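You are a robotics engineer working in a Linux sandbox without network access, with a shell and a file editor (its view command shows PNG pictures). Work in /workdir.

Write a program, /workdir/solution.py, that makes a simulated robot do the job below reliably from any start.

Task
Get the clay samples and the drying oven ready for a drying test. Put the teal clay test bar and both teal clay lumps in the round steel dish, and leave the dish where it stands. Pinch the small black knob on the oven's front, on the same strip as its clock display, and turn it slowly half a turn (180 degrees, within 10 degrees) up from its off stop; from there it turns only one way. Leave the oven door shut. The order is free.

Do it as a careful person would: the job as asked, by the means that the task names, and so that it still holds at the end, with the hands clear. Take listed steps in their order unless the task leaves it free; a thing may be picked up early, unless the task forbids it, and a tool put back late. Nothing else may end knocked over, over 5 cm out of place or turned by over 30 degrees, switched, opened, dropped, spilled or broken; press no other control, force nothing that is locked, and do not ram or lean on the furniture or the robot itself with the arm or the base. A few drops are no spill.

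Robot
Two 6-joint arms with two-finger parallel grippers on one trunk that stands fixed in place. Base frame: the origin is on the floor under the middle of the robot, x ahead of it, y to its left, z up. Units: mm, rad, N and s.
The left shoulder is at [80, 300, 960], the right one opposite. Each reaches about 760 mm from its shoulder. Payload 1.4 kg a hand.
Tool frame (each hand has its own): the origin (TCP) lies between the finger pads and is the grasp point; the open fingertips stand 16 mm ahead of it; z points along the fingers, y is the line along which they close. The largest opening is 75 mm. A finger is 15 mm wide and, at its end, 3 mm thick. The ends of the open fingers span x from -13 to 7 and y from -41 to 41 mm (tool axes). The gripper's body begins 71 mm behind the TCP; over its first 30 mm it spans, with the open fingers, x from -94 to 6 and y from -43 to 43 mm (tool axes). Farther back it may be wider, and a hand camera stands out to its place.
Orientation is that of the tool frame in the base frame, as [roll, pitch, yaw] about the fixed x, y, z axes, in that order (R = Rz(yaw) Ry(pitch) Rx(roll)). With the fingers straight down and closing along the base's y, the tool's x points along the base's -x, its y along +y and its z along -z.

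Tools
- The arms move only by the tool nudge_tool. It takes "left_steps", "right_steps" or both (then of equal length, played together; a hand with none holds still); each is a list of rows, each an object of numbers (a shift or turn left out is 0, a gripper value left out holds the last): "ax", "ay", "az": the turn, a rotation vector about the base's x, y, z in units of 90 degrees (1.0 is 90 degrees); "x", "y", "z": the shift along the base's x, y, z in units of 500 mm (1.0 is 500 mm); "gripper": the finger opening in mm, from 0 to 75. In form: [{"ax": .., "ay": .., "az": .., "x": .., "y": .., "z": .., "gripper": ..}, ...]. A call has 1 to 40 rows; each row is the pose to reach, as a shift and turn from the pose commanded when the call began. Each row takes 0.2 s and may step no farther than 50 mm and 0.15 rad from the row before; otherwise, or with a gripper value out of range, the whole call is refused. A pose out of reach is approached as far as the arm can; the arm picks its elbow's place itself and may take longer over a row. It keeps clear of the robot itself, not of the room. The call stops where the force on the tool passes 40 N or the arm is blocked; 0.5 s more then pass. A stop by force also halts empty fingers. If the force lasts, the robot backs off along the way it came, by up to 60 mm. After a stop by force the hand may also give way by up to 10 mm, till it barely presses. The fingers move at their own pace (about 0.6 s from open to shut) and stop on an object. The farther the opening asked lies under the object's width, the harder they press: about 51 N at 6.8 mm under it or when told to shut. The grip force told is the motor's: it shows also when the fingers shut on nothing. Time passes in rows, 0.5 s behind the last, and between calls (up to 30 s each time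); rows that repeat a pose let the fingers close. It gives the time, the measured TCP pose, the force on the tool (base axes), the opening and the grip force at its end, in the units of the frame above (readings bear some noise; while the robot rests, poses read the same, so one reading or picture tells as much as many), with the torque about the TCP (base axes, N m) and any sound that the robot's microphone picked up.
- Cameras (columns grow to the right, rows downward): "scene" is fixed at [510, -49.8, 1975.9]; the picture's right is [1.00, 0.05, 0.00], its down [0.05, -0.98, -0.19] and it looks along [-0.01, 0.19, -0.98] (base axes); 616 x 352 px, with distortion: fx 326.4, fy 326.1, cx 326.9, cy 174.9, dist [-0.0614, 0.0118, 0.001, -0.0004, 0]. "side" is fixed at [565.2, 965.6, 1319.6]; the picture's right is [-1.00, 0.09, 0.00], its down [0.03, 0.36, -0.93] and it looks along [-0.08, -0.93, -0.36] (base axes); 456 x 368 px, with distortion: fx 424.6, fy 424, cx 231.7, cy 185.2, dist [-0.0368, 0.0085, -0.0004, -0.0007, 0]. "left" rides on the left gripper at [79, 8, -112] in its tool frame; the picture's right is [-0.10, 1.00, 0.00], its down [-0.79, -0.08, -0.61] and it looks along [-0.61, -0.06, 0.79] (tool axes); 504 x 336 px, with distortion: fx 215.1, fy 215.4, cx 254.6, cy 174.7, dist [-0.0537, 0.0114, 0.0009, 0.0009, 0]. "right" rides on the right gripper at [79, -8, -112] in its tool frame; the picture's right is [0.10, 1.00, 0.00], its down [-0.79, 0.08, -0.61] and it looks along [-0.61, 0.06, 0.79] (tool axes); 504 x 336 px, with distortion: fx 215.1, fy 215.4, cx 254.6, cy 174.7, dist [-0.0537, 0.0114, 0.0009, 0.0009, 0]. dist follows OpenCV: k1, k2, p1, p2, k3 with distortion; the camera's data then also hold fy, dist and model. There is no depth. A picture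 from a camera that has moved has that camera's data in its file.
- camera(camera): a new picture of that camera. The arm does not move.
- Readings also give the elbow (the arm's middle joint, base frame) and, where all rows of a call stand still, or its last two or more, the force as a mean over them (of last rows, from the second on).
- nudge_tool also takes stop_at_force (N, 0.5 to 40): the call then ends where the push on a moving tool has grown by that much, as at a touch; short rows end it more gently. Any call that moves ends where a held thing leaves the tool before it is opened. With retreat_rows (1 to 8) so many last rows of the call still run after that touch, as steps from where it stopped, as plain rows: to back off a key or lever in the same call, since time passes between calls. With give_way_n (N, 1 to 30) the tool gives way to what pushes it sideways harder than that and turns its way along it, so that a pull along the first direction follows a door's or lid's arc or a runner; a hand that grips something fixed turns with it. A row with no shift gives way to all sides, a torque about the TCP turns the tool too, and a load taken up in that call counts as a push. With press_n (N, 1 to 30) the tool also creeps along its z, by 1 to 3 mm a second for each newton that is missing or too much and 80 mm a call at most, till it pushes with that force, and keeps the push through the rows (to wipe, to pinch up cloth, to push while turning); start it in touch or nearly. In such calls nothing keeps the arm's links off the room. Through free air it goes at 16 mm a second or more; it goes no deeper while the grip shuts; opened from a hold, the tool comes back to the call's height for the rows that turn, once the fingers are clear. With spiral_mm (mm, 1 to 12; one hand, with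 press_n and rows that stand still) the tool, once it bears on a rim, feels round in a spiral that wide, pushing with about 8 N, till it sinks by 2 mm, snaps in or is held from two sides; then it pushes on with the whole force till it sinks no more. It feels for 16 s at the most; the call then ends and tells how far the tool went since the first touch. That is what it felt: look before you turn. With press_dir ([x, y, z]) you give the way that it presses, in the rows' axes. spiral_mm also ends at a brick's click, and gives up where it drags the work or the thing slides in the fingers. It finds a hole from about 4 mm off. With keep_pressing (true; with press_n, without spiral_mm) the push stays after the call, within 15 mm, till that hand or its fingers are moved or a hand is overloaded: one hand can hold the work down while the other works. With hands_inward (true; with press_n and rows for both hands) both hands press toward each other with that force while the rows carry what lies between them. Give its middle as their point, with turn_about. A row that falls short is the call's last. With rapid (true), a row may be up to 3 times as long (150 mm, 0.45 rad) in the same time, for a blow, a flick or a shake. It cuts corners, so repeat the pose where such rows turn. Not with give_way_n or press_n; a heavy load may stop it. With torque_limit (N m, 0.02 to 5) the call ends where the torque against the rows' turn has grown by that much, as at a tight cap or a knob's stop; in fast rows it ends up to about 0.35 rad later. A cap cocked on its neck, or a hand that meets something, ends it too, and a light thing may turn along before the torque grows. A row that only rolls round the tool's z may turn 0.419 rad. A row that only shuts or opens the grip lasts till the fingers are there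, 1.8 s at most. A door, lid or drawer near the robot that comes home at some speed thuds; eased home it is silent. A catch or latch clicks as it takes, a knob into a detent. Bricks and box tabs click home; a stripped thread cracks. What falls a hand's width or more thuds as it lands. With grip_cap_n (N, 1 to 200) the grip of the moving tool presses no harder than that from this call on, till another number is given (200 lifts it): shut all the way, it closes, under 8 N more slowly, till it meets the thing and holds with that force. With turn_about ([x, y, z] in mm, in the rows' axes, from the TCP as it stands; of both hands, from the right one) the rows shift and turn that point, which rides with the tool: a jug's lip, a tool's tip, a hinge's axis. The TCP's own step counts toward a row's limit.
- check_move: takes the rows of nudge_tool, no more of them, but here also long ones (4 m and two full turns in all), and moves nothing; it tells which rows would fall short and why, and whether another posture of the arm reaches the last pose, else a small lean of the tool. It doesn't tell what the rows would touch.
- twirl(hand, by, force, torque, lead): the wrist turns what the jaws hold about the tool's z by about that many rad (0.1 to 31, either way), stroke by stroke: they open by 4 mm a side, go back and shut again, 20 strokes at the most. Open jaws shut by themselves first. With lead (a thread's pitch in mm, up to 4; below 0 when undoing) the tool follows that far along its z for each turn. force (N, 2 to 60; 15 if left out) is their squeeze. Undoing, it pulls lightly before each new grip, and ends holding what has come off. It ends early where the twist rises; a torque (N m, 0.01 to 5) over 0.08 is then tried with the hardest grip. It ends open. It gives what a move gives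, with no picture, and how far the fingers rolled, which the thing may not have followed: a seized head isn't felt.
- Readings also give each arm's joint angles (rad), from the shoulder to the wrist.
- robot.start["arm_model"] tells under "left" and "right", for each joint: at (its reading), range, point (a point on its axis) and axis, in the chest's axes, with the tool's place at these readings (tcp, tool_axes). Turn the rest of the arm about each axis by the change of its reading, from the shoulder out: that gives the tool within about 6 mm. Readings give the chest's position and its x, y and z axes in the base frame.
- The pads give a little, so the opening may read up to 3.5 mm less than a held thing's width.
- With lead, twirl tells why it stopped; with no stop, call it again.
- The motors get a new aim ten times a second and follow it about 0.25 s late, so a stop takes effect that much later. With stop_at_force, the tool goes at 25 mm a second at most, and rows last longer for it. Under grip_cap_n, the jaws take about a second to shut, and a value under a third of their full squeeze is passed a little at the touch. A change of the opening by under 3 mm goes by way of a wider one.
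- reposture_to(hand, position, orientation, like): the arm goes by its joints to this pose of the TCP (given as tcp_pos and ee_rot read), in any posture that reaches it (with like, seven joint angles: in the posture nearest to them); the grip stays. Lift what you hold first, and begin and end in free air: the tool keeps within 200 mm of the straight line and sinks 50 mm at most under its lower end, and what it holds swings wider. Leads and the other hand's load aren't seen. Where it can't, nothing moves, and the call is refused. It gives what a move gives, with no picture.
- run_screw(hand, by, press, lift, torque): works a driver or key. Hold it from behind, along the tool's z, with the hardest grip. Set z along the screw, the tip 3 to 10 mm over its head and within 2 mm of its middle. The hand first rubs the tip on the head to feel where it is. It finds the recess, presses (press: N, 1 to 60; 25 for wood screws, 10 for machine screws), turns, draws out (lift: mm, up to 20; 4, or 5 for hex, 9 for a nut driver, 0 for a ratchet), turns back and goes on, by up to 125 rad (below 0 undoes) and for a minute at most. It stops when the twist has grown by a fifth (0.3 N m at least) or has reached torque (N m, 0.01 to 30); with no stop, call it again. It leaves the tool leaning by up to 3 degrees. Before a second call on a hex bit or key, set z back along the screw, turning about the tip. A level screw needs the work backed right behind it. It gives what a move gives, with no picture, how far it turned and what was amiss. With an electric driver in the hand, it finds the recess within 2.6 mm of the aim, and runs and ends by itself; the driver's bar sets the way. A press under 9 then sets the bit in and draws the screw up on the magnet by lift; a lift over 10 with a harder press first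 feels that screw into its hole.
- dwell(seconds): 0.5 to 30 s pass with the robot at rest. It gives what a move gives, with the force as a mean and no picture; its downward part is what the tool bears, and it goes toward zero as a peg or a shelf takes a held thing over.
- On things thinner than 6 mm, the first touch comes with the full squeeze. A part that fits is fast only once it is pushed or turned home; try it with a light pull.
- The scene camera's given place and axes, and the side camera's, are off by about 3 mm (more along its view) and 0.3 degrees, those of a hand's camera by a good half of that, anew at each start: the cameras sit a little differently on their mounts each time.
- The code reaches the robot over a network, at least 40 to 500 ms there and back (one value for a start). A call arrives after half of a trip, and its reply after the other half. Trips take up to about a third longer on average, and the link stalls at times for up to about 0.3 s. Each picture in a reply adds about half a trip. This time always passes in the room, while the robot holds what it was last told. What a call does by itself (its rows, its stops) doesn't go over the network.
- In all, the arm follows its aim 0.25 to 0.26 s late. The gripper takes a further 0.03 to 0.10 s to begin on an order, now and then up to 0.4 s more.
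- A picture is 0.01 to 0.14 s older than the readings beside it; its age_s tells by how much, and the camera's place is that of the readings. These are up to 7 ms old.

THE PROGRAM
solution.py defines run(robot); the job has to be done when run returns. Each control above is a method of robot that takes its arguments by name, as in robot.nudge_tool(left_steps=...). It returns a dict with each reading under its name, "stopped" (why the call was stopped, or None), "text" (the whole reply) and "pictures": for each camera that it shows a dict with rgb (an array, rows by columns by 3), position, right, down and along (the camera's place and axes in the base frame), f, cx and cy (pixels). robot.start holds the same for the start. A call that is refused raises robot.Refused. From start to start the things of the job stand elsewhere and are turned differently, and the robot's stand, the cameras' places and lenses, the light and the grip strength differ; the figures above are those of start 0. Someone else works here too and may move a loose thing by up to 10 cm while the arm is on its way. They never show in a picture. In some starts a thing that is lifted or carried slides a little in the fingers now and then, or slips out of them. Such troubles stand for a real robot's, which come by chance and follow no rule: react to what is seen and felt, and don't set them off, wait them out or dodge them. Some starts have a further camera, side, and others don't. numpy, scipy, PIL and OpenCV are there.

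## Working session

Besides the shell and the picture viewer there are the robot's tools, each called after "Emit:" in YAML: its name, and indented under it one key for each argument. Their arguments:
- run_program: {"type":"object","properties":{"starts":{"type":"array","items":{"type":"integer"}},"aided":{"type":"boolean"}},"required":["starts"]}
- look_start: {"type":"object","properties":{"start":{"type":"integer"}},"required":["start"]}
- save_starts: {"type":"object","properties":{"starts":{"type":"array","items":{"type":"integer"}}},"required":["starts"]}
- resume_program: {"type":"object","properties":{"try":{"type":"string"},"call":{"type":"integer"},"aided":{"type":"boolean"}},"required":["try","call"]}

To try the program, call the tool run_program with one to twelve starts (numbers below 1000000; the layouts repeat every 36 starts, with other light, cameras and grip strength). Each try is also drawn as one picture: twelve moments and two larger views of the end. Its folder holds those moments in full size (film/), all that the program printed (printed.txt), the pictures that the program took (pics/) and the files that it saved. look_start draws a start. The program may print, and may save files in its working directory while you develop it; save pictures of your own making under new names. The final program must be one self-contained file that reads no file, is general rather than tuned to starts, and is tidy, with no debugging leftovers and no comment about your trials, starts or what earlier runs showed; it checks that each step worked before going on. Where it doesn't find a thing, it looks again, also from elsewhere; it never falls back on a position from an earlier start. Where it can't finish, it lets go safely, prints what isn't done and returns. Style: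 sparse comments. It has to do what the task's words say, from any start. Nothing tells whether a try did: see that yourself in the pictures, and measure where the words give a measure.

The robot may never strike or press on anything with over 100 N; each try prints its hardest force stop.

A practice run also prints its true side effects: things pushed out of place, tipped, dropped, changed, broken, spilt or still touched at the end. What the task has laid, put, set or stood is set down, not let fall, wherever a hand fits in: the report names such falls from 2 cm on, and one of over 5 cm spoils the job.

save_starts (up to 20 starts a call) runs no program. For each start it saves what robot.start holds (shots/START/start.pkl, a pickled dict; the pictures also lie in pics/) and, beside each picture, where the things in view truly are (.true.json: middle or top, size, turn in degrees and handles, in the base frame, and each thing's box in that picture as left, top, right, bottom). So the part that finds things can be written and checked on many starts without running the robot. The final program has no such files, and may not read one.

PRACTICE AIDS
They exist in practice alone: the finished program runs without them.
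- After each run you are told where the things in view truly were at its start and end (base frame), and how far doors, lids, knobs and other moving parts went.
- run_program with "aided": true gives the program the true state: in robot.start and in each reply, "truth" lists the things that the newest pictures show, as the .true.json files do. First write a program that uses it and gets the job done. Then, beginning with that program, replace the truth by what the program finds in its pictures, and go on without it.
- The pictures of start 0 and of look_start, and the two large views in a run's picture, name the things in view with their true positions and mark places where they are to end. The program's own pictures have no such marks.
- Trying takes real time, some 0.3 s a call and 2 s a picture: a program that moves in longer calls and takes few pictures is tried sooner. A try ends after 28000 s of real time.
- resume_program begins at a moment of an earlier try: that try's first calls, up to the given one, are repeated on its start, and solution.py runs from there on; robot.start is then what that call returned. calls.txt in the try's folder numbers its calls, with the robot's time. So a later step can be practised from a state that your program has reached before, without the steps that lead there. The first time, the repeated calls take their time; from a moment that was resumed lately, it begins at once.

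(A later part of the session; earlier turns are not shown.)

```bash
cd /workdir && wc -l src/* && cat build.sh && cat src/1_geometry.py src/3_planning.py
```

```text
  203 src/1_geometry.py
  471 src/2_vision.py
  304 src/3_planning.py
  150 src/4_motion.py
  382 src/5_job.py
 1510 total
#!/bin/bash
cd /workdir
python3 - "$@" <<'P'
import sys,glob
s='\n\n'.join(open(f).read() for f in sorted(glob.glob('src/*.py'))+(['dev/hook.py'] if sys.argv[1:]==['dev'] else []))
compile(s,'solution.py','exec'); open('solution.py','w').write(s); print(s.count('\n'),'lines')
P
"""Puts the clay bar and both lumps in the steel dish and turns the oven's knob half a turn."""
import itertools
from collections import namedtuple
from contextlib import suppress

import cv2
import numpy as np
from scipy.spatial.transform import Rotation

rad = np.radians
X, Y, Z = np.eye(3)
HANDS = ("left", "right")
LUMPS = ("first lump", "second lump")
KINDS = (("bar",), LUMPS)
CLAY = ("bar",) + LUMPS

# The workplace in the oven's frame: origin on the floor under the knob's root, x into the oven.
BENCH_Z, BENCH_FRONT, BENCH_END, WALL_Y = 900.0, -227.0, -158.6, -355.0
KNOB_Z, KNOB_R, KNOB_BODY, KNOB_FIN = 972.0, 16.6, 15.2, 25.4
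STRIP = ((0, 600), (-85, 407), (900, 1028))
DOOR = ((-10, 600), (-85, 407), (1028, 1476))
HANDLE = ((-71, 0), (-55, -35), (1158, 1354))
SCALE = ((20, 450), (560, 900), (900, 1010))
KNOB = ((-KNOB_FIN, 0), (-KNOB_R, KNOB_R), (KNOB_Z - KNOB_R, KNOB_Z + KNOB_R))
BENCH = ((BENCH_FRONT, 600), (BENCH_END, 2000), (0, BENCH_Z))
BAR = ((-50, 50), (-15, 15), (BENCH_Z, BENCH_Z + 25))
LUMP_R, LUMP_H = 21.0, 24.0
DISH_R, DISH_FLOOR_R, DISH_H, DISH_FLOOR = 74.0, 64.0, 42.0, 13.0

# Joints in this order: azimuth, shoulder, elbow, wrist pitch, wrist swing, roll.
UPPER, FORE, BEND, WRIST, SHOULDER = 264.0, 252.3, 0.2402, 73.8, 20.0
WRIST_TO_TCP = np.array([44.1, 0.0, 166.5])
ARM_BASE = {"left": np.array([60.0, 300.0, 960.0]), "right": np.array([60.0, -300.0, 960.0])}
Q_LOW = np.array([-2.4, -1.4, 0.52, -1.43, -1.43, -1.93])
Q_HIGH = np.array([2.4, 1.95, 2.9, 1.43, 1.43, 1.93])
FOLDED = np.array([0, -0.55, 2.3, 0.25, 0, 0])
TRUNK = ((-200, 150), (-420, 420), (0, 920))
MAST = ((-100, 40), (-40, 40), (0, 2000))
PINCH = np.array([-1.0, 0.0, 8.0])
OPEN = 75.0


def rot(axis, angle):
    """Rotation matrices about a unit axis for an array of angles."""
    k = np.cross(np.eye(3), axis)
    a = np.asarray(angle, float)[..., None, None]
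    return np.eye(3) + np.sin(a) * k + (1 - np.cos(a)) * (k @ k)


def apply(R, v):
    return (R @ np.asarray(v, float)[..., None])[..., 0]


def turn_between(R0, R1):
    return Rotation.from_matrix(R1 @ np.swapaxes(R0, -1, -2)).as_rotvec()


def wrap(angle, period=2 * np.pi):
    return (angle + period / 2) % period - period / 2


def grid(*axes):
    return [a.ravel() for a in np.meshgrid(*axes, indexing="ij")]


def corners(*spans):
    return np.array(list(itertools.product(*spans)), float)


def ring(radius, z, n):
    a = np.arange(n) * 2 * np.pi / n
    return np.c_[radius * np.cos(a), radius * np.sin(a), np.full(n, z)]


def tool(heading, tilt, lean=0.0):
    """Fingers down, tilted towards the heading, then leant sideways about the heading."""
    return rot(Z, heading) @ rot(X, lean) @ rot(Y, np.pi - np.asarray(tilt))


def links(hand, q):
    """Elbow, wrist pitch joint, wrist centre, and the axes of the link between the last two."""
    az, q2, q3, q4 = np.moveaxis(q, -1, 0)[:4]
    out = apply(rot(Z, az), X)

    def along(a):
        return out * np.sin(a)[..., None] + Z * np.cos(a)[..., None]

    elbow = ARM_BASE[hand] + SHOULDER * out + UPPER * along(q2)
    pitch = elbow + FORE * along(q2 + q3 - BEND)
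    return elbow, pitch, pitch + WRIST * along(q2 + q3 + q4), rot(Z, az) @ rot(Y, q2 + q3 + q4)


def forward(hand, q):
    _, _, centre, axes = links(hand, q)
    R = axes @ rot(X, -q[..., 4]) @ rot(Z, q[..., 5])
    return centre + apply(R, WRIST_TO_TCP), R


def inverse(hand, p, R, nearest=False):
    """Joints for tool poses; where out of reach, nan or the stretched arm that comes nearest."""
    w = p - apply(R, WRIST_TO_TCP) - ARM_BASE[hand]
    az = np.arctan2(w[..., 1], w[..., 0])
    A = rot(Z, -az) @ R
    swing = np.arcsin(np.clip(A[..., 1, 2], -1, 1))
    pitch = np.arctan2(A[..., 0, 2], A[..., 2, 2]) % (2 * np.pi)
    B = rot(X, swing) @ rot(Y, -pitch) @ A
    r = np.hypot(w[..., 0], w[..., 1]) - SHOULDER - WRIST * np.sin(pitch)
    h = w[..., 2] - WRIST * np.cos(pitch)
    c = (r * r + h * h - UPPER**2 - FORE**2) / (2 * UPPER * FORE)
    e = np.arccos(np.clip(c, -1, np.cos(Q_LOW[2] - BEND)) if nearest else np.where(abs(c) <= 1, c, np.nan))
    q2 = np.arctan2(r, h) - np.arctan2(FORE * np.sin(e), UPPER + FORE * np.cos(e))
    return np.stack([az, q2, e + BEND, pitch - q2 - e - BEND, swing,
                     np.arctan2(B[..., 1, 0], B[..., 0, 0])], -1)


def joint_room(q):
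    return np.nan_to_num(np.minimum(q - Q_LOW, Q_HIGH - q), nan=-1.0).min(-1)


# A finger's outline in the tool frame: x, z and its thickness there.
FINGER = np.array([[7, 16, 3], [-5, 16, 3], [7, 4, 4], [-16, 5, 4], [7, -9, 6], [-30, -9, 6],
                   [7, -21, 12], [7, -33, 17], [-48, -26, 10], [7, -45, 23], [-66, -40, 13],
                   [7, -65, 23], [-40, -65, 23], [-80, -50, 12], [-94, -57, 12], [-94, -66, 12]], float)
# The rest of the hand as spheres: x, y, z, radius.
BODY = np.array([[x, y, z, 3] for x in (-91, 3) for y in (-41, 0, 41) for z in (-68, -90)]
                + [[-44, 0, z, 31] for z in (-100, -130, -160, -190)] + [[-84, 0, -102, 14]]
                + [[x, 4, -120, 8] for x in (0, 20, 40, 60)]
                + [[x, y, z, 1] for x, z in ((70, -119), (88, -105), (103, -124), (84, -138))
                   for y in (-4, 20)], float)


def finger_points(width, side):
    x, z, thick = FINGER.T
    return np.r_[np.c_[x, np.full_like(x, side * width / 2), z], np.c_[x, side * (width / 2 + thick), z]]


def arm_spheres(hand, q, width):
    """Centres (..., n, 3) and radii of the spheres that cover an arm, and how sure each place is."""
    p, R = forward(hand, q)
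    elbow, pitch, centre, axes = links(hand, q)
    body = BODY[:, :3] * (1, 1 if hand == "left" else -1, 1)
    local = np.r_[finger_points(width, 1), finger_points(width, -1), body]
    motor = [centre + apply(axes, (x, 0, 0)) for x in (-55, -70)]
    arm = np.stack(motor + [pitch] + [pitch + f * (elbow - pitch) for f in (0.25, 0.5, 0.75, 1)], -2)
    points = np.concatenate([p[..., None, :] + local @ np.swapaxes(R, -1, -2), arm], -2)
    radii = np.r_[np.zeros(4 * len(FINGER)), BODY[:, 3], 44, 42, 48, 45, 45, 50, 55]
    doubt = np.r_[1.5 + 0.033 * np.hypot(local[:, 0], local[:, 2] - 10), np.full(7, 7.0)]
    return points, radii, doubt


def box_distance(P, box):
    d = np.stack([np.maximum(lo - P[..., i], P[..., i] - hi) for i, (lo, hi) in enumerate(box)])
    return np.linalg.norm(np.maximum(d, 0), axis=0) + np.minimum(d.max(0), 0)


def frame(place):
    """Axes and origin for a place: x, y, yaw, rise above the bench, and pitch."""
    R, pivot = rot(Z, place[2]) @ rot(Y, place[4]), (BENCH_Z + 12) * Z
    return R, (place[0], place[1], place[3]) + pivot - R @ pivot


def into(P, place):
    R, origin = frame(place)
    return (P - origin) @ R


def out_of(P, place):
    R, origin = frame(place)
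    return np.asarray(P, float) @ R.T + origin


def thing_distance(P, name, place):
    """Distance of points to the dish's wall or to a piece of clay."""
    if name == "bar":
        return box_distance(into(P, place), BAR)
    r, h = np.hypot(P[..., 0] - place[0], P[..., 1] - place[1]), P[..., 2] - BENCH_Z - place[3]
    if name == "dish":
        foot, slope = DISH_FLOOR_R - 1, DISH_R - DISH_FLOOR_R
        f = np.clip(((r - foot) * slope + h * DISH_H) / (slope**2 + DISH_H**2), 0, 1)
        return np.hypot(r - foot - f * slope, h - f * DISH_H) - 1.5
    return np.hypot(np.maximum(r - LUMP_R + LUMP_H / 2, 0), h - LUMP_H / 2) - LUMP_H / 2


def spine(name, place, dish):
    """Points along a piece, and how far each is from the dish's middle."""
    along = np.linspace(-46, 46, 24) if name == "bar" else np.zeros(1)
    return along, np.linalg.norm(out_of(np.outer(along, X) + BENCH_Z * Z, place)[:, :2] - dish[:2], axis=1)


def lies_in(name, place, dish):
    return spine(name, place, dish)[1].max() < (DISH_R - 4 if name == "bar" else DISH_FLOOR_R)


def resting(name, place, dish):
    """Completes a place seen from above by the rise and pitch that the dish's floor and rim give it."""
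    along, r = spine(name, place, dish)
    if r.min() > DISH_FLOOR_R:
        return place
    ground = np.select([r < DISH_R - 4, r < DISH_R + 3], [DISH_FLOOR, DISH_H], 0)
    pitch = np.linspace(-0.7, 0.7, 29)
    rise = (ground + np.outer(np.tan(pitch), along)).max(1)
    k = np.argmin(rise + abs(pitch))
    return np.r_[place[:3], rise[k], pitch[k]]
FURNITURE = (STRIP, DOOR, HANDLE, SCALE, KNOB)
RISE, SKIM, REACH, KNOB_OPENING = 57.0, 14.0, 660.0, 52.0
HEADINGS = rad(np.arange(-180, 180, 15))
Hold = namedtuple("Hold", "tilt lean shift opening")
Transfer = namedtuple("Transfer", "merit name hand hold heading spot")
Rake = namedtuple("Rake", "merit name hand p R pull")
Strokes = namedtuple("Strokes", "merit hand tilt back spin size")


class Room:
    """Clearances to the fixtures and to loose things, which may be brushed by some millimetres."""

    def __init__(self, oven, things=(), brush=0.0, furniture=FURNITURE, surface=BENCH):
        self.oven, self.things, self.brush, self.surface = oven, dict(things), brush, surface
        self.furniture = [box for box in furniture + (BENCH,) if box != surface]

    def without(self, name):
        return Room(self.oven, [thing for thing in self.things.items() if thing[0] != name], self.brush)

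    def distance(self, P):
        local = into(P, self.oven)
        near = [box_distance(local, box) for box in self.furniture] + [local[..., 1] - WALL_Y]
        near += [box_distance(P, box) for box in (TRUNK, MAST)]
        return np.minimum.reduce(near + [thing_distance(P, *thing) + self.brush for thing in self.things.items()])

    def inland(self, P):
        """How far points are from the bench's open edges."""
        local = into(P, self.oven)
        return np.minimum(local[..., 0] - BENCH_FRONT, local[..., 1] - BENCH_END)

    def slack(self, hand, q, width, tips_may_touch=True):
        """Spare millimetres round an arm; a joint near its limit counts as a tight place."""
        room = np.array(150 * joint_room(q))
        ok = room > -3
        if ok.any():
            P, radii, doubt = arm_spheres(hand, q[ok], width)
            surface = box_distance(into(P, self.oven), self.surface) + 10 * tips_may_touch * (doubt < 2.6)
            room[ok] = np.minimum(room[ok], (np.minimum(self.distance(P), surface) - radii - doubt).min(-1))
        return np.where(ok, room, -150.0)


def best_curve(paths, slack, margin, cost):
    """Of curves (curve, step, joint) the cheapest that keeps the margin, as far as its ends do."""
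    s = np.linspace(0, 1, paths.shape[1])
    first, last = np.maximum(slack[0, [0, -1]], -15) - 2
    slack[:, 0] = 99
    lack = np.maximum(np.minimum(margin, np.minimum(first + 40 * s, last + 40 * (1 - s))) - slack, 0).max(1)
    k = np.argmin(lack + cost)
    return paths[k], lack[k]


def route(room, hand, start, goal, width, rng):
    """A smooth way through free air in joint space, or None."""
    s = np.linspace(0, 1, 25)[:, None]
    for count, size in ((1, 0), (120, 0.3), (300, 0.7)):
        bends = rng.normal(size=(count, 2, 1, 6)) * size * rng.random((count, 1, 1, 1)) * (0.6, 1, 1, 1, 1, 0.7)
        paths = start + s * (goal - start) + 3 * s * (1 - s) * ((1 - s) * bends[:, 0] + s * bends[:, 1])
        cost = 3 * np.sqrt(np.square(bends).sum((1, 2, 3)))
        path, lack = best_curve(paths, room.slack(hand, paths, width, False), 22, cost)
        if lack < 2:
            break
    return path if lack < 14 else None


def carry_slack(room, hand, p, R, width, load):
    carried = room.distance(p[..., None, :] + load @ np.swapaxes(R, -1, -2)).min(-1)
    return np.minimum.reduce([room.slack(hand, inverse(hand, p, R), width), carried, 0.3 * room.inland(p)])


def carry_route(room, hand, start, goal, width, load, rng):
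    """A level way for a hand with a load, well within the bench's edges, or None."""
    (p0, R0), (p1, R1) = start, goal
    turn = turn_between(R0, R1)
    s = np.linspace(0, 1, 25)
    bump = 4 * s * (1 - s)
    for count, size in ((1, 0), (300, 1)):
        bends = rng.normal(size=(count, 5)) * size * rng.random((count, 1))
        round_about = (rng.random((count, 1)) < 0.3 * size) * -np.copysign(2 * np.pi, turn[2])
        p = p0 + s[:, None] * (p1 - p0) + bump[:, None] * np.c_[70 * bends[:, :2], 10 * abs(bends[:, 2])][:, None]
        R = rot(Z, s * round_about + bump * 0.5 * bends[:, 3:4]) @ Rotation.from_rotvec(s[:, None] * turn).as_matrix()
        R = R @ R0 @ rot(Y, bump * 0.15 * bends[:, 4:])
        slack = carry_slack(room, hand, p, R, width, load)
        path, lack = best_curve(inverse(hand, p, R), slack, 10, np.linalg.norm(bends, axis=1))
        if lack < 2:
            break
    return path if lack < 8 and np.isfinite(path).all() else None


def skim(room, hand, path, width, load):
    """Lowers a load's way to just over the bench where there is room: what slips there cannot roll far."""
    p, R = forward(hand, np.linspace(path[:-1], path[1:], 3, axis=1).reshape(-1, 6))
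    way, depths = way_out(R), np.linspace(0, 1 - SKIM / RISE, 8)[:, None]
    slack = carry_slack(room, hand, p - depths[..., None] * way, R, width, load)
    outside = np.linalg.norm(p[:, :2] - room.things["dish"][:2], axis=1) > DISH_R
    depth = (depths * np.cumprod(slack >= np.minimum(slack[0], 11), 0) * outside).max(0)
    along = np.cumsum(0.5 + np.linalg.norm(np.diff(p, axis=0, prepend=p[:1]), axis=1))
    depth = (depth + abs(along[:, None] - along) / 45).min(1)
    return inverse(hand, p - depth[:, None] * way, R, nearest=True)


def grip_width(name):
    return 30.0 if name == "bar" else 42.0


def pinch_pose(name, hold, place, heading):
    """Tool poses that pinch a piece at a place, with the fingertips just off what it lies on."""
    tips = np.r_[finger_points(hold.opening, 1), finger_points(hold.opening, -1)] - PINCH
    height = max(14.0 * (name == "bar"), 2 - (tips @ tool(0, hold.tilt, hold.lean)[2]).min())
    x, y, yaw, rise, pitch = np.moveaxis(np.asarray(place, float), -1, 0)
    z = BENCH_Z + rise + height - hold.shift * np.cos(heading - yaw) * np.tan(pitch)
    centre = np.stack(np.broadcast_arrays(x, y, z), -1) + hold.shift * apply(rot(Z, heading), X)
    R = tool(heading, hold.tilt, hold.lean)
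    return centre - R @ PINCH, R


def way_out(R, rise=0.0):
    """From a pinch to carrying height: straight up in the dish, else back along the fingers too."""
    return (RISE - min(rise, DISH_FLOOR)) * Z - (0 if rise else 0.8 * RISE) * R[..., 2] * (1, 1, 0)


def pinch_slack(room, hand, name, hold, place, heading, width):
    p, R = pinch_pose(name, hold, place, heading)
    way = way_out(R, place[..., 3].max())
    slack = 150 * joint_room(inverse(hand, p + way, R))
    for part in (0, 0.4, 1):
        ok = slack > -14
        slack[ok] = np.minimum(slack[ok], room.slack(hand, inverse(hand, (p + part * way)[ok], R[ok]), width))
    return slack


def holds(name):
    """Ways to hold a piece, with what speaks against each."""
    bar = name == "bar"
    leans, shifts = ((0, -10, 10, -19, 19), (0, -15, 15, -28, 28, -37, 37)) if bar else ((0, -9, 9), (-2,))
    for tilt, lean, shift, narrow in itertools.product((-15, 0, 10, 20, 30, 38, 45, 51, 55), leans, shifts, (0, 1)):
        cost = abs(tilt - 20) / 20 + (lean / (9 if bar else 3.5)) ** 2 + (shift / 17) ** 2 + 2.5 * narrow
        yield Hold(rad(tilt), rad(lean), shift, (56.0 if bar else 70.0) - 12 * narrow), cost


def merit(slack):
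    return np.minimum(slack, 7) + 0.15 * np.minimum(slack, 20)


def places(xy, yaw, rise=0.0):
    return np.c_[xy, yaw, np.full(len(xy), rise), np.zeros(len(xy))]


def dish_slots(name, dish, contents, waiting):
    """Places in the dish, with their clearance, that leave room for the waiting pieces."""
    x, y = grid(*[np.arange(-44, 45, 4.0)] * 2)
    level = BENCH_Z + DISH_FLOOR + 12
    spots = np.c_[x, y, np.full_like(x, level)][np.hypot(x, y) < 46] + (dish[0], dish[1], 0)
    yaw, along, aside = grid(HEADINGS[:12], (-7, 0, 7), (-21, -14, -7, 0, 7, 14, 21))
    bars = places(dish[:2] + apply(rot(Z, yaw), np.c_[along, aside, 0 * yaw])[:, :2], yaw, DISH_FLOOR)
    bar_room = DISH_FLOOR_R + 1 - np.hypot(50 + abs(along), 15 + abs(aside))
    reach = np.min([np.linalg.norm(spots[:, :2] - ARM_BASE[hand][:2], axis=1) for hand in HANDS], 0)
    lump_room = np.minimum(DISH_FLOOR_R + 2 - LUMP_R - np.linalg.norm(spots[:, :2] - dish[:2], axis=1), REACH - reach)
    for other, place in contents.items():
        lump_room = np.minimum(lump_room, thing_distance(spots, other, place) - LUMP_R)
        bar_room = np.minimum(bar_room, [thing_distance(np.r_[place[:2], level], "bar", bar) - LUMP_R for bar in bars])
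    apart = np.linalg.norm(spots[:, None] - spots, axis=2) - 2 * LUMP_R
    beside = np.array([thing_distance(spots, "bar", bar) - LUMP_R for bar in bars])

    def with_another(room):
        return np.minimum(room, np.minimum(apart, room).max(1))

    if name == "bar":
        for k, room in enumerate(np.minimum(beside, lump_room) if waiting else ()):
            bar_room[k] = min(bar_room[k], (with_another(room) if len(waiting) > 1 else room).max())
        keep = np.argsort(-bar_room)[:100]
        return np.r_[bars[keep], bars[keep] + (0, 0, np.pi, 0, 0)], np.tile(bar_room[keep], 2)
    if "bar" in waiting:
        lump_room = np.minimum(lump_room, np.minimum(beside, bar_room[:, None]).max(0))
    if set(waiting) - {"bar"}:
        lump_room = with_another(lump_room)
    k, heading = grid(np.argsort(-lump_room)[:40], HEADINGS)
    return places(spots[k, :2], heading, DISH_FLOOR), lump_room[k]


def drop_slack(room, hand, name, hold, slots, width):
    """A light touch of the fingers does no harm in the dish; a tighter place than need be does."""
    spots, clearance = slots
    spare = clearance - min(clearance.max(), 0)
    inside = pinch_slack(room, hand, name, hold, spots, spots[:, 2], width + 8)
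    return np.minimum(inside + 2, np.minimum(spare, 2 * spare) + 4 + room.brush)


def relay_spots(room, name):
    """Free places in the middle of the bench."""
    x, y, heading = grid((-172, -145, -115, -85), np.arange(-60, 620, 40.0), HEADINGS)
    spots = places(out_of(np.c_[x, y, 0 * x], room.oven)[:, :2], heading)
    shape = corners((-50, 0, 50), (-15, 15), [0]) if name == "bar" else ring(LUMP_R, 0, 8)
    P = np.c_[spots[:, :2], np.full(len(x), BENCH_Z + 15)][:, None] + shape @ np.swapaxes(rot(Z, heading), 1, 2)
    outside = np.linalg.norm(spots[:, :2] - room.things["dish"][:2], axis=1) > DISH_R
    return spots[outside & (room.distance(P).min(1) > 28) & (room.inland(P).min(1) > 22)]


def plan_transfers(room, name, place, slots):
    """Ways to bring a piece into the dish, or to a spot from which that can be done; the best first."""
    headings = place[2] + np.array([0, np.pi]) if name == "bar" else HEADINGS
    width = grip_width(name)
    picks, plans = [], []
    for hand, (hold, cost) in itertools.product(HANDS, holds(name)):
        slack = pinch_slack(room, hand, name, hold, place, headings, hold.opening)
        value = merit(slack) - 0.5 * abs(wrap(headings - np.arctan2(*(place[:2] - ARM_BASE[hand][:2])[::-1])))
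        if slack.max() > -2:
            picks.append((value.max() - cost, hand, hold, headings[np.argmax(value)]))
    picks.sort(key=lambda pick: -pick[0])
    for hand in HANDS:
        for value, _, hold, heading in [pick for pick in picks if pick[1] == hand][:25]:
            slack = drop_slack(room, hand, name, hold, slots, width).max()
            if slack > -10:
                plans.append(Transfer(value + merit(slack), name, hand, hold, heading, None))
    spots = relay_spots(room, name)
    if picks and len(spots) and max([plan.merit for plan in plans], default=-99) < picks[0][0] + 4:
        onward = np.full(len(spots), -99.0)
        for hand, (hold, cost) in itertools.product(HANDS, holds(name)):
            if cost < 1.6 and abs(hold.shift) < 5 and not hold.lean:
                drop = drop_slack(room, hand, name, hold, slots, width).max()
                if drop > -10:
                    pick = pinch_slack(room, hand, name, hold, spots, spots[:, 2], hold.opening)
                    onward = np.maximum(onward, merit(pick - 4) + merit(drop) - cost)
        same = np.linalg.norm(spots[:, None, :2] - spots[:, :2], axis=2) < 1
        if name == "bar":
            same &= abs(wrap(spots[:, None, 2] - spots[:, 2], np.pi)) < 0.01
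        onward = np.where(same, onward, -99).max(1)
        onward -= 0.03 * np.maximum(90 - room.inland(np.c_[spots[:, :2], spots[:, 3]]), 0)
        for value, hand, hold, heading in picks[:6]:
            put = pinch_slack(room, hand, name, hold, spots, spots[:, 2], width + 14)
            total = merit(put) + onward - 0.3 * abs(wrap(spots[:, 2] - heading))
            k = np.argmax(np.where(put > 0, total, -999))
            if put[k] > 0 and onward[k] > -15:
                plans.append(Transfer(value + total[k] - 25, name, hand, hold, heading, spots[k]))
    return sorted(plans, key=lambda plan: -plan.merit)


def plan_rakes(room, name, place):
    """For a piece that no hand can pinch: shut fingertips reach over it and draw it onto the open bench."""
    half = np.array([50.0, 15.0] if name == "bar" else [14.0, 14.0])
    options = []
    for hand, along, way, over in itertools.product(HANDS, (-35, 0, 35) if name == "bar" else (0,), HEADINGS[::2], (5, -6)):
        back = rot(Z, way) @ X
        start = out_of((along, 0, BENCH_Z + (25 if name == "bar" else 19)), place)
        local = -back @ frame(place)[0]
        edge = ((half * np.sign(local[:2] + 1e-9) - (along, 0)) / (local[:2] + 1e-9)).min()
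        tip = start - (edge + over) * back - 3 * (over > 0) * Z
        pull = 65 * back
        swept = out_of(SHAPES[name], place) + np.linspace(0.4, 1, 3)[:, None, None] * pull
        gain = np.linalg.norm(start - ARM_BASE[hand]) - np.linalg.norm(start + pull - ARM_BASE[hand])
        free = min(room.distance(swept).min(), room.inland(swept).min() - 25)
        if free < 0 or edge > 30:
            continue
        heading, tilt, roll = grid(way + np.pi + rad([-40, -20, 0, 20, 40]), rad(np.arange(25, 71, 5)), rad(np.arange(-90, 91, 30)))
        R = tool(heading, tilt) @ rot(Z, roll)
        tips = apply(R[:, None], finger_points(0, 1)[:2])
        p = tip - tips[np.arange(len(R)), tips[..., 2].argmin(1)]
        slack = np.minimum.reduce([room.slack(hand, inverse(hand, p + d, R), 0) for d in (0, pull, 30 * Z + 0.3 * pull)])
        value = merit(slack) - 3 * tilt - 2 * abs(heading - way - np.pi) + over / 4 + gain / 15 + min(free, 30) / 6
        k = np.argmax(value)
        if slack[k] > -2:
            options.append(Rake(value[k], name, hand, p[k], R[k], pull))
    return options


def rest_joints(hand, oven):
    """A folded arm, turned away from the bench as far as that is needed."""
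    side = 1 if hand == "left" else -1
    q = FOLDED + np.outer(side * rad([0, 20, 40, 60, 90, 120, 135]), np.eye(6)[0])
    gap = BENCH_FRONT - into(forward(hand, q)[0], oven)[:, 0]
    return q[np.argmax(np.minimum(gap, 90) + np.minimum(Room(oven).slack(hand, q, OPEN), 40) - 5 * abs(q[:, 0]))]


def lookout(room, hand, target):
    """Joints at which the hand's camera sees a point of the bench with the oven behind it, or None."""
    turn, tilt, back, up = grid(rad(np.arange(-75, 76, 15)), rad([25, 35, 45]), (70, 110, 160), (110, 140))
    heading = room.oven[2] + turn
    p = np.r_[target[:2], BENCH_Z] - back[:, None] * apply(rot(Z, heading), X) + up[:, None] * Z
    q = inverse(hand, p, tool(heading, tilt))
    slack = room.slack(hand, q, OPEN, False)
    k = np.argmax(np.minimum(slack, 45) - 12 * abs(turn) - 20 * abs(tilt - rad(35)) - abs(back - 110) / 15)
    return q[k] if slack[k] > 28 else None


def knob_pose(oven, tilt, spin, back):
    """Tool poses that pinch the knob's round body, spun about its axis and drawn back along it."""
    R = rot(Z, oven[2]) @ rot(X, spin) @ tool(0, tilt)
    return out_of((-11 - back, 0, KNOB_Z), oven) - R @ (0, 0, 12), R


def plan_strokes(oven, things):
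    """The way of turning the knob that has the most room, in few strokes."""
    room = Room(oven, things, 0, FURNITURE[:-1], STRIP)
    tilts, spins = rad(np.arange(50, 91, 2.5)), rad(np.arange(-120, 121, 5))
    tilt, spin = np.meshgrid(tilts, spins, indexing="ij")
    options = []
    for hand, back in itertools.product(HANDS, (0, 2)):
        ways = [inverse(hand, *knob_pose(oven, tilt, spin, back + d)) for d in (0, 15, 35)]
        slack = room.slack(hand, np.array(ways), KNOB_OPENING).min(0)
        for size in (65, 50, 40):
            worst = np.lib.stride_tricks.sliding_window_view(slack, size // 5 + 1, axis=1).min(2)
            value = merit(worst) - abs(spins[:worst.shape[1]] + rad(size) / 2) - 2 * abs(tilts[:, None] - rad(62))
            i, j = np.unravel_index(np.argmax(value), value.shape)
            options.append(Strokes(value[i, j] + size / 8 - back / 2, hand, tilts[i], back, spins[j], rad(size)))
    return max(options)
```

```bash
cd /workdir && cat src/4_motion.py
```

```text
class Trouble(Exception):
    """A step did not work out."""


class Arm:
    """Moves an arm by its true joint angles, leading each joint by its sag and its friction."""

    FRICTION = rad([0.2, 0.75, 0.42, 0.33, 0.3, 0.27])
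    SAG_UNDER_BAR = rad([0, -0.55, -0.15, -0.6, 0, 0])

    def __init__(self, robot, belief, hand):
        self.robot, self.belief, self.hand = robot, belief, hand
        self.sag = np.zeros(6)
        self.weight = 0.0
        self.load = None
        self.calibrated = False
        self.read(robot.start)
        self.anchor()

    def read(self, reply):
        self.reading = j = reply[self.hand + "_joint angles"]
        side = 1 if self.hand == "right" else -1
        self.joints = np.array([side * j[0], j[1], j[3], j[4], side * (np.pi / 2 - j[5]), side * j[6]])
        self.width = reply[self.hand + "_gripper_width"]

    @property
    def q(self):
        return self.joints + self.belief.offset(self.hand)

    @property
    def pose(self):
        return forward(self.hand, self.q)

    @property
    def front(self):
        """The outline of the load, or else of the fingers."""
        p, R = self.pose
        fingers = np.r_[finger_points(self.width, 1), finger_points(self.width, -1)]
        return p + (fingers if self.load is None else self.load) @ R.T

    def lead(self, joints, way):
        reach = np.linalg.norm((forward(self.hand, joints)[0] - ARM_BASE[self.hand])[:2])
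        return self.sag + self.weight * self.SAG_UNDER_BAR + way * self.FRICTION * (1, reach / 550, 1, 1, 1, 1)

    def bent(self, joints):
        """Keeps the elbow from full stretch, where one more millimetre would throw it straight."""
        nearest = inverse(self.hand, *forward(self.hand, joints), nearest=True)
        return np.where(joints[..., 2:3] < Q_LOW[2], nearest, joints)

    def anchor(self):
        """Rows count from the last command: this commands the pose in which the arm stands."""
        self.aim = self.bent(self.joints)
        p, R = forward(self.hand, self.aim)
        with suppress(self.robot.Refused):
            self.read(self.robot.reposture_to(hand=self.hand, position=p.tolist(), like=self.reading,
                                              orientation=Rotation.from_matrix(R).as_euler("xyz").tolist()))

    def send(self, aims, opening=None, **options):
        """Plays joint aims as rows; False if the robot found one of them out of reach."""
        aims = self.bent(aims)
        p, R = forward(self.hand, np.vstack([self.aim, aims]))
        steps = np.c_[(p[1:] - p[0]) / 500, turn_between(R[0], R[1:]) / (np.pi / 2)]
        grip = {} if opening is None else {"gripper": float(np.clip(opening, 0, OPEN))}
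        rows = [dict(zip(("x", "y", "z", "ax", "ay", "az"), step), **grip) for step in steps.tolist()]
        try:
            reply, before = self.robot.nudge_tool(**{self.hand + "_steps": rows}, **options), self.joints
        except self.robot.Refused as refusal:
            raise Trouble(f"a move of the {self.hand} arm was refused ({refusal})") from refusal
        self.read(reply)
        self.belief.moved(self.hand, self.joints - before)
        self.aim = self.joints if reply["stopped"] else aims[-1]
        reached = not any("out of reach" in key for key in reply)
        if not reached:
            self.anchor()
        if self.load is not None and (self.width < 15 or "left the tool" in str(reply["stopped"])):
            self.load, self.weight = None, 0.0
            raise Trouble(f"the {self.hand} hand has lost its load")
        if reply["stopped"]:
            raise Trouble(f"the {self.hand} arm was stopped ({reply['stopped']})")
        return reached

    def grip(self, opening, force=200):
        self.send(np.tile(self.aim, (4, 1)), opening, grip_cap_n=force)

    def follow(self, path, speed, opening=None):
        """Eases along a path of joint angles, at up to speed mm/s."""
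        if not np.isfinite(path).all():
            raise Trouble(f"a pose is out of the {self.hand} arm's reach")
        time = np.r_[0, np.cumsum(np.maximum(self.effort(path, 300), 250 * abs(np.diff(path, axis=0)).max(1)))] / speed
        s = np.linspace(0, 1, int(np.ceil(1.4 * time[-1] / 0.2)) + 2)[1:]
        eased = (s - 0.4 * np.sin(2 * np.pi * s) / (2 * np.pi)) * time[-1]
        goals = np.array([np.interp(eased, time, joint) for joint in path.T]).T - self.belief.offset(self.hand)
        aims, at, way, start = [self.aim], self.joints, np.zeros(6), self.joints
        for goal in goals:
            moving = abs(goal - at) > 2e-3
            way, at = np.where(moving, np.sign(goal - at), way), np.where(moving, goal, at)
            aim = np.where(moving, goal + self.lead(goal, way), aims[-1])
            parts = int(self.effort(np.array([aims[-1], aim]), 330)[0] / 45) + 1
            aims.extend(np.linspace(aims[-1], aim, parts + 1)[1:])
        for chunk in np.array_split(np.array(aims[1:]), (len(aims) + 38) // 40):
            if not self.send(chunk, opening):
                raise Trouble(f"the {self.hand} arm fell short")
        surprise = np.clip(self.aim - self.joints - self.lead(self.joints, way), -0.012, 0.012)
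        self.sag += 0.35 * surprise * (way * (self.joints - start) > 0.03)

    def effort(self, path, lever):
        p, R = forward(self.hand, path)
        return np.maximum(np.linalg.norm(np.diff(p, axis=0), axis=1), lever * np.linalg.norm(turn_between(R[:-1], R[1:]), axis=1))

    def line(self, p, R, speed, opening=None):
        (p0, R0), s = self.pose, np.linspace(0, 1, 9)[:, None]
        turns = Rotation.from_rotvec(s * turn_between(R0, R)).as_matrix()
        self.follow(inverse(self.hand, p0 + s * (p - p0), turns @ R0, nearest=True), speed, opening)

    def miss(self, p, R, q=None):
        """How far the tool is from a pose, with turns counted as millimetres too."""
        at, axes = forward(self.hand, self.q if q is None else q)
        return np.concatenate([p - at, 90 * turn_between(axes, R)], -1)

    def step(self, p, R):
        """A short, damped move towards a pose, which takes up most of the joints' friction."""
        miss = self.miss(p, R)
        J = (miss - self.miss(p, R, self.q + 1e-4 * np.eye(6))).T / 1e-4
        change = np.linalg.solve(J.T @ J + 30**2 * np.eye(6), J.T @ miss)
        way = np.sign(change) * (abs(change) * np.linalg.norm(J, axis=0) > 0.7)
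        slack = way * np.maximum(way * (self.joints + self.lead(self.joints, 0.8 * way) - self.aim), 0)
        aim = np.clip(self.aim + 0.95 * change + slack, *(self.joints + change + self.lead(self.joints, 0) + d for d in (-0.035, 0.035)))
        self.send(np.linspace(self.aim, aim, 3 + int(self.effort(np.array([self.aim, aim]), 330)[0] / 12))[1:])

    def press(self, p, R):
        """Leans lightly towards a pose that lies beyond a surface."""
        for _ in range(2):
            self.step(p, R)

    def settle(self, p, R, tolerance, tries=4):
        """Corrects what friction has left of a move, and gives the distance that remains."""
        for _ in range(tries):
            if np.linalg.norm(self.miss(p, R)) < tolerance:
                break
            self.step(p, R)
        return np.linalg.norm(self.miss(p, R))

    def approach(self, p, R, tolerance):
        """Goes to a pose in short steps and stops where it is held up. Gives the distance left."""
        start = self.pose[0]
        for goal in np.linspace(start, p, int(np.linalg.norm(p - start) / 11) + 2)[1:]:
            self.step(goal, R)
            if self.settle(goal, R, 5, 2) > 7:
                return np.linalg.norm(self.miss(p, R))
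        return self.settle(p, R, tolerance, 2)
```

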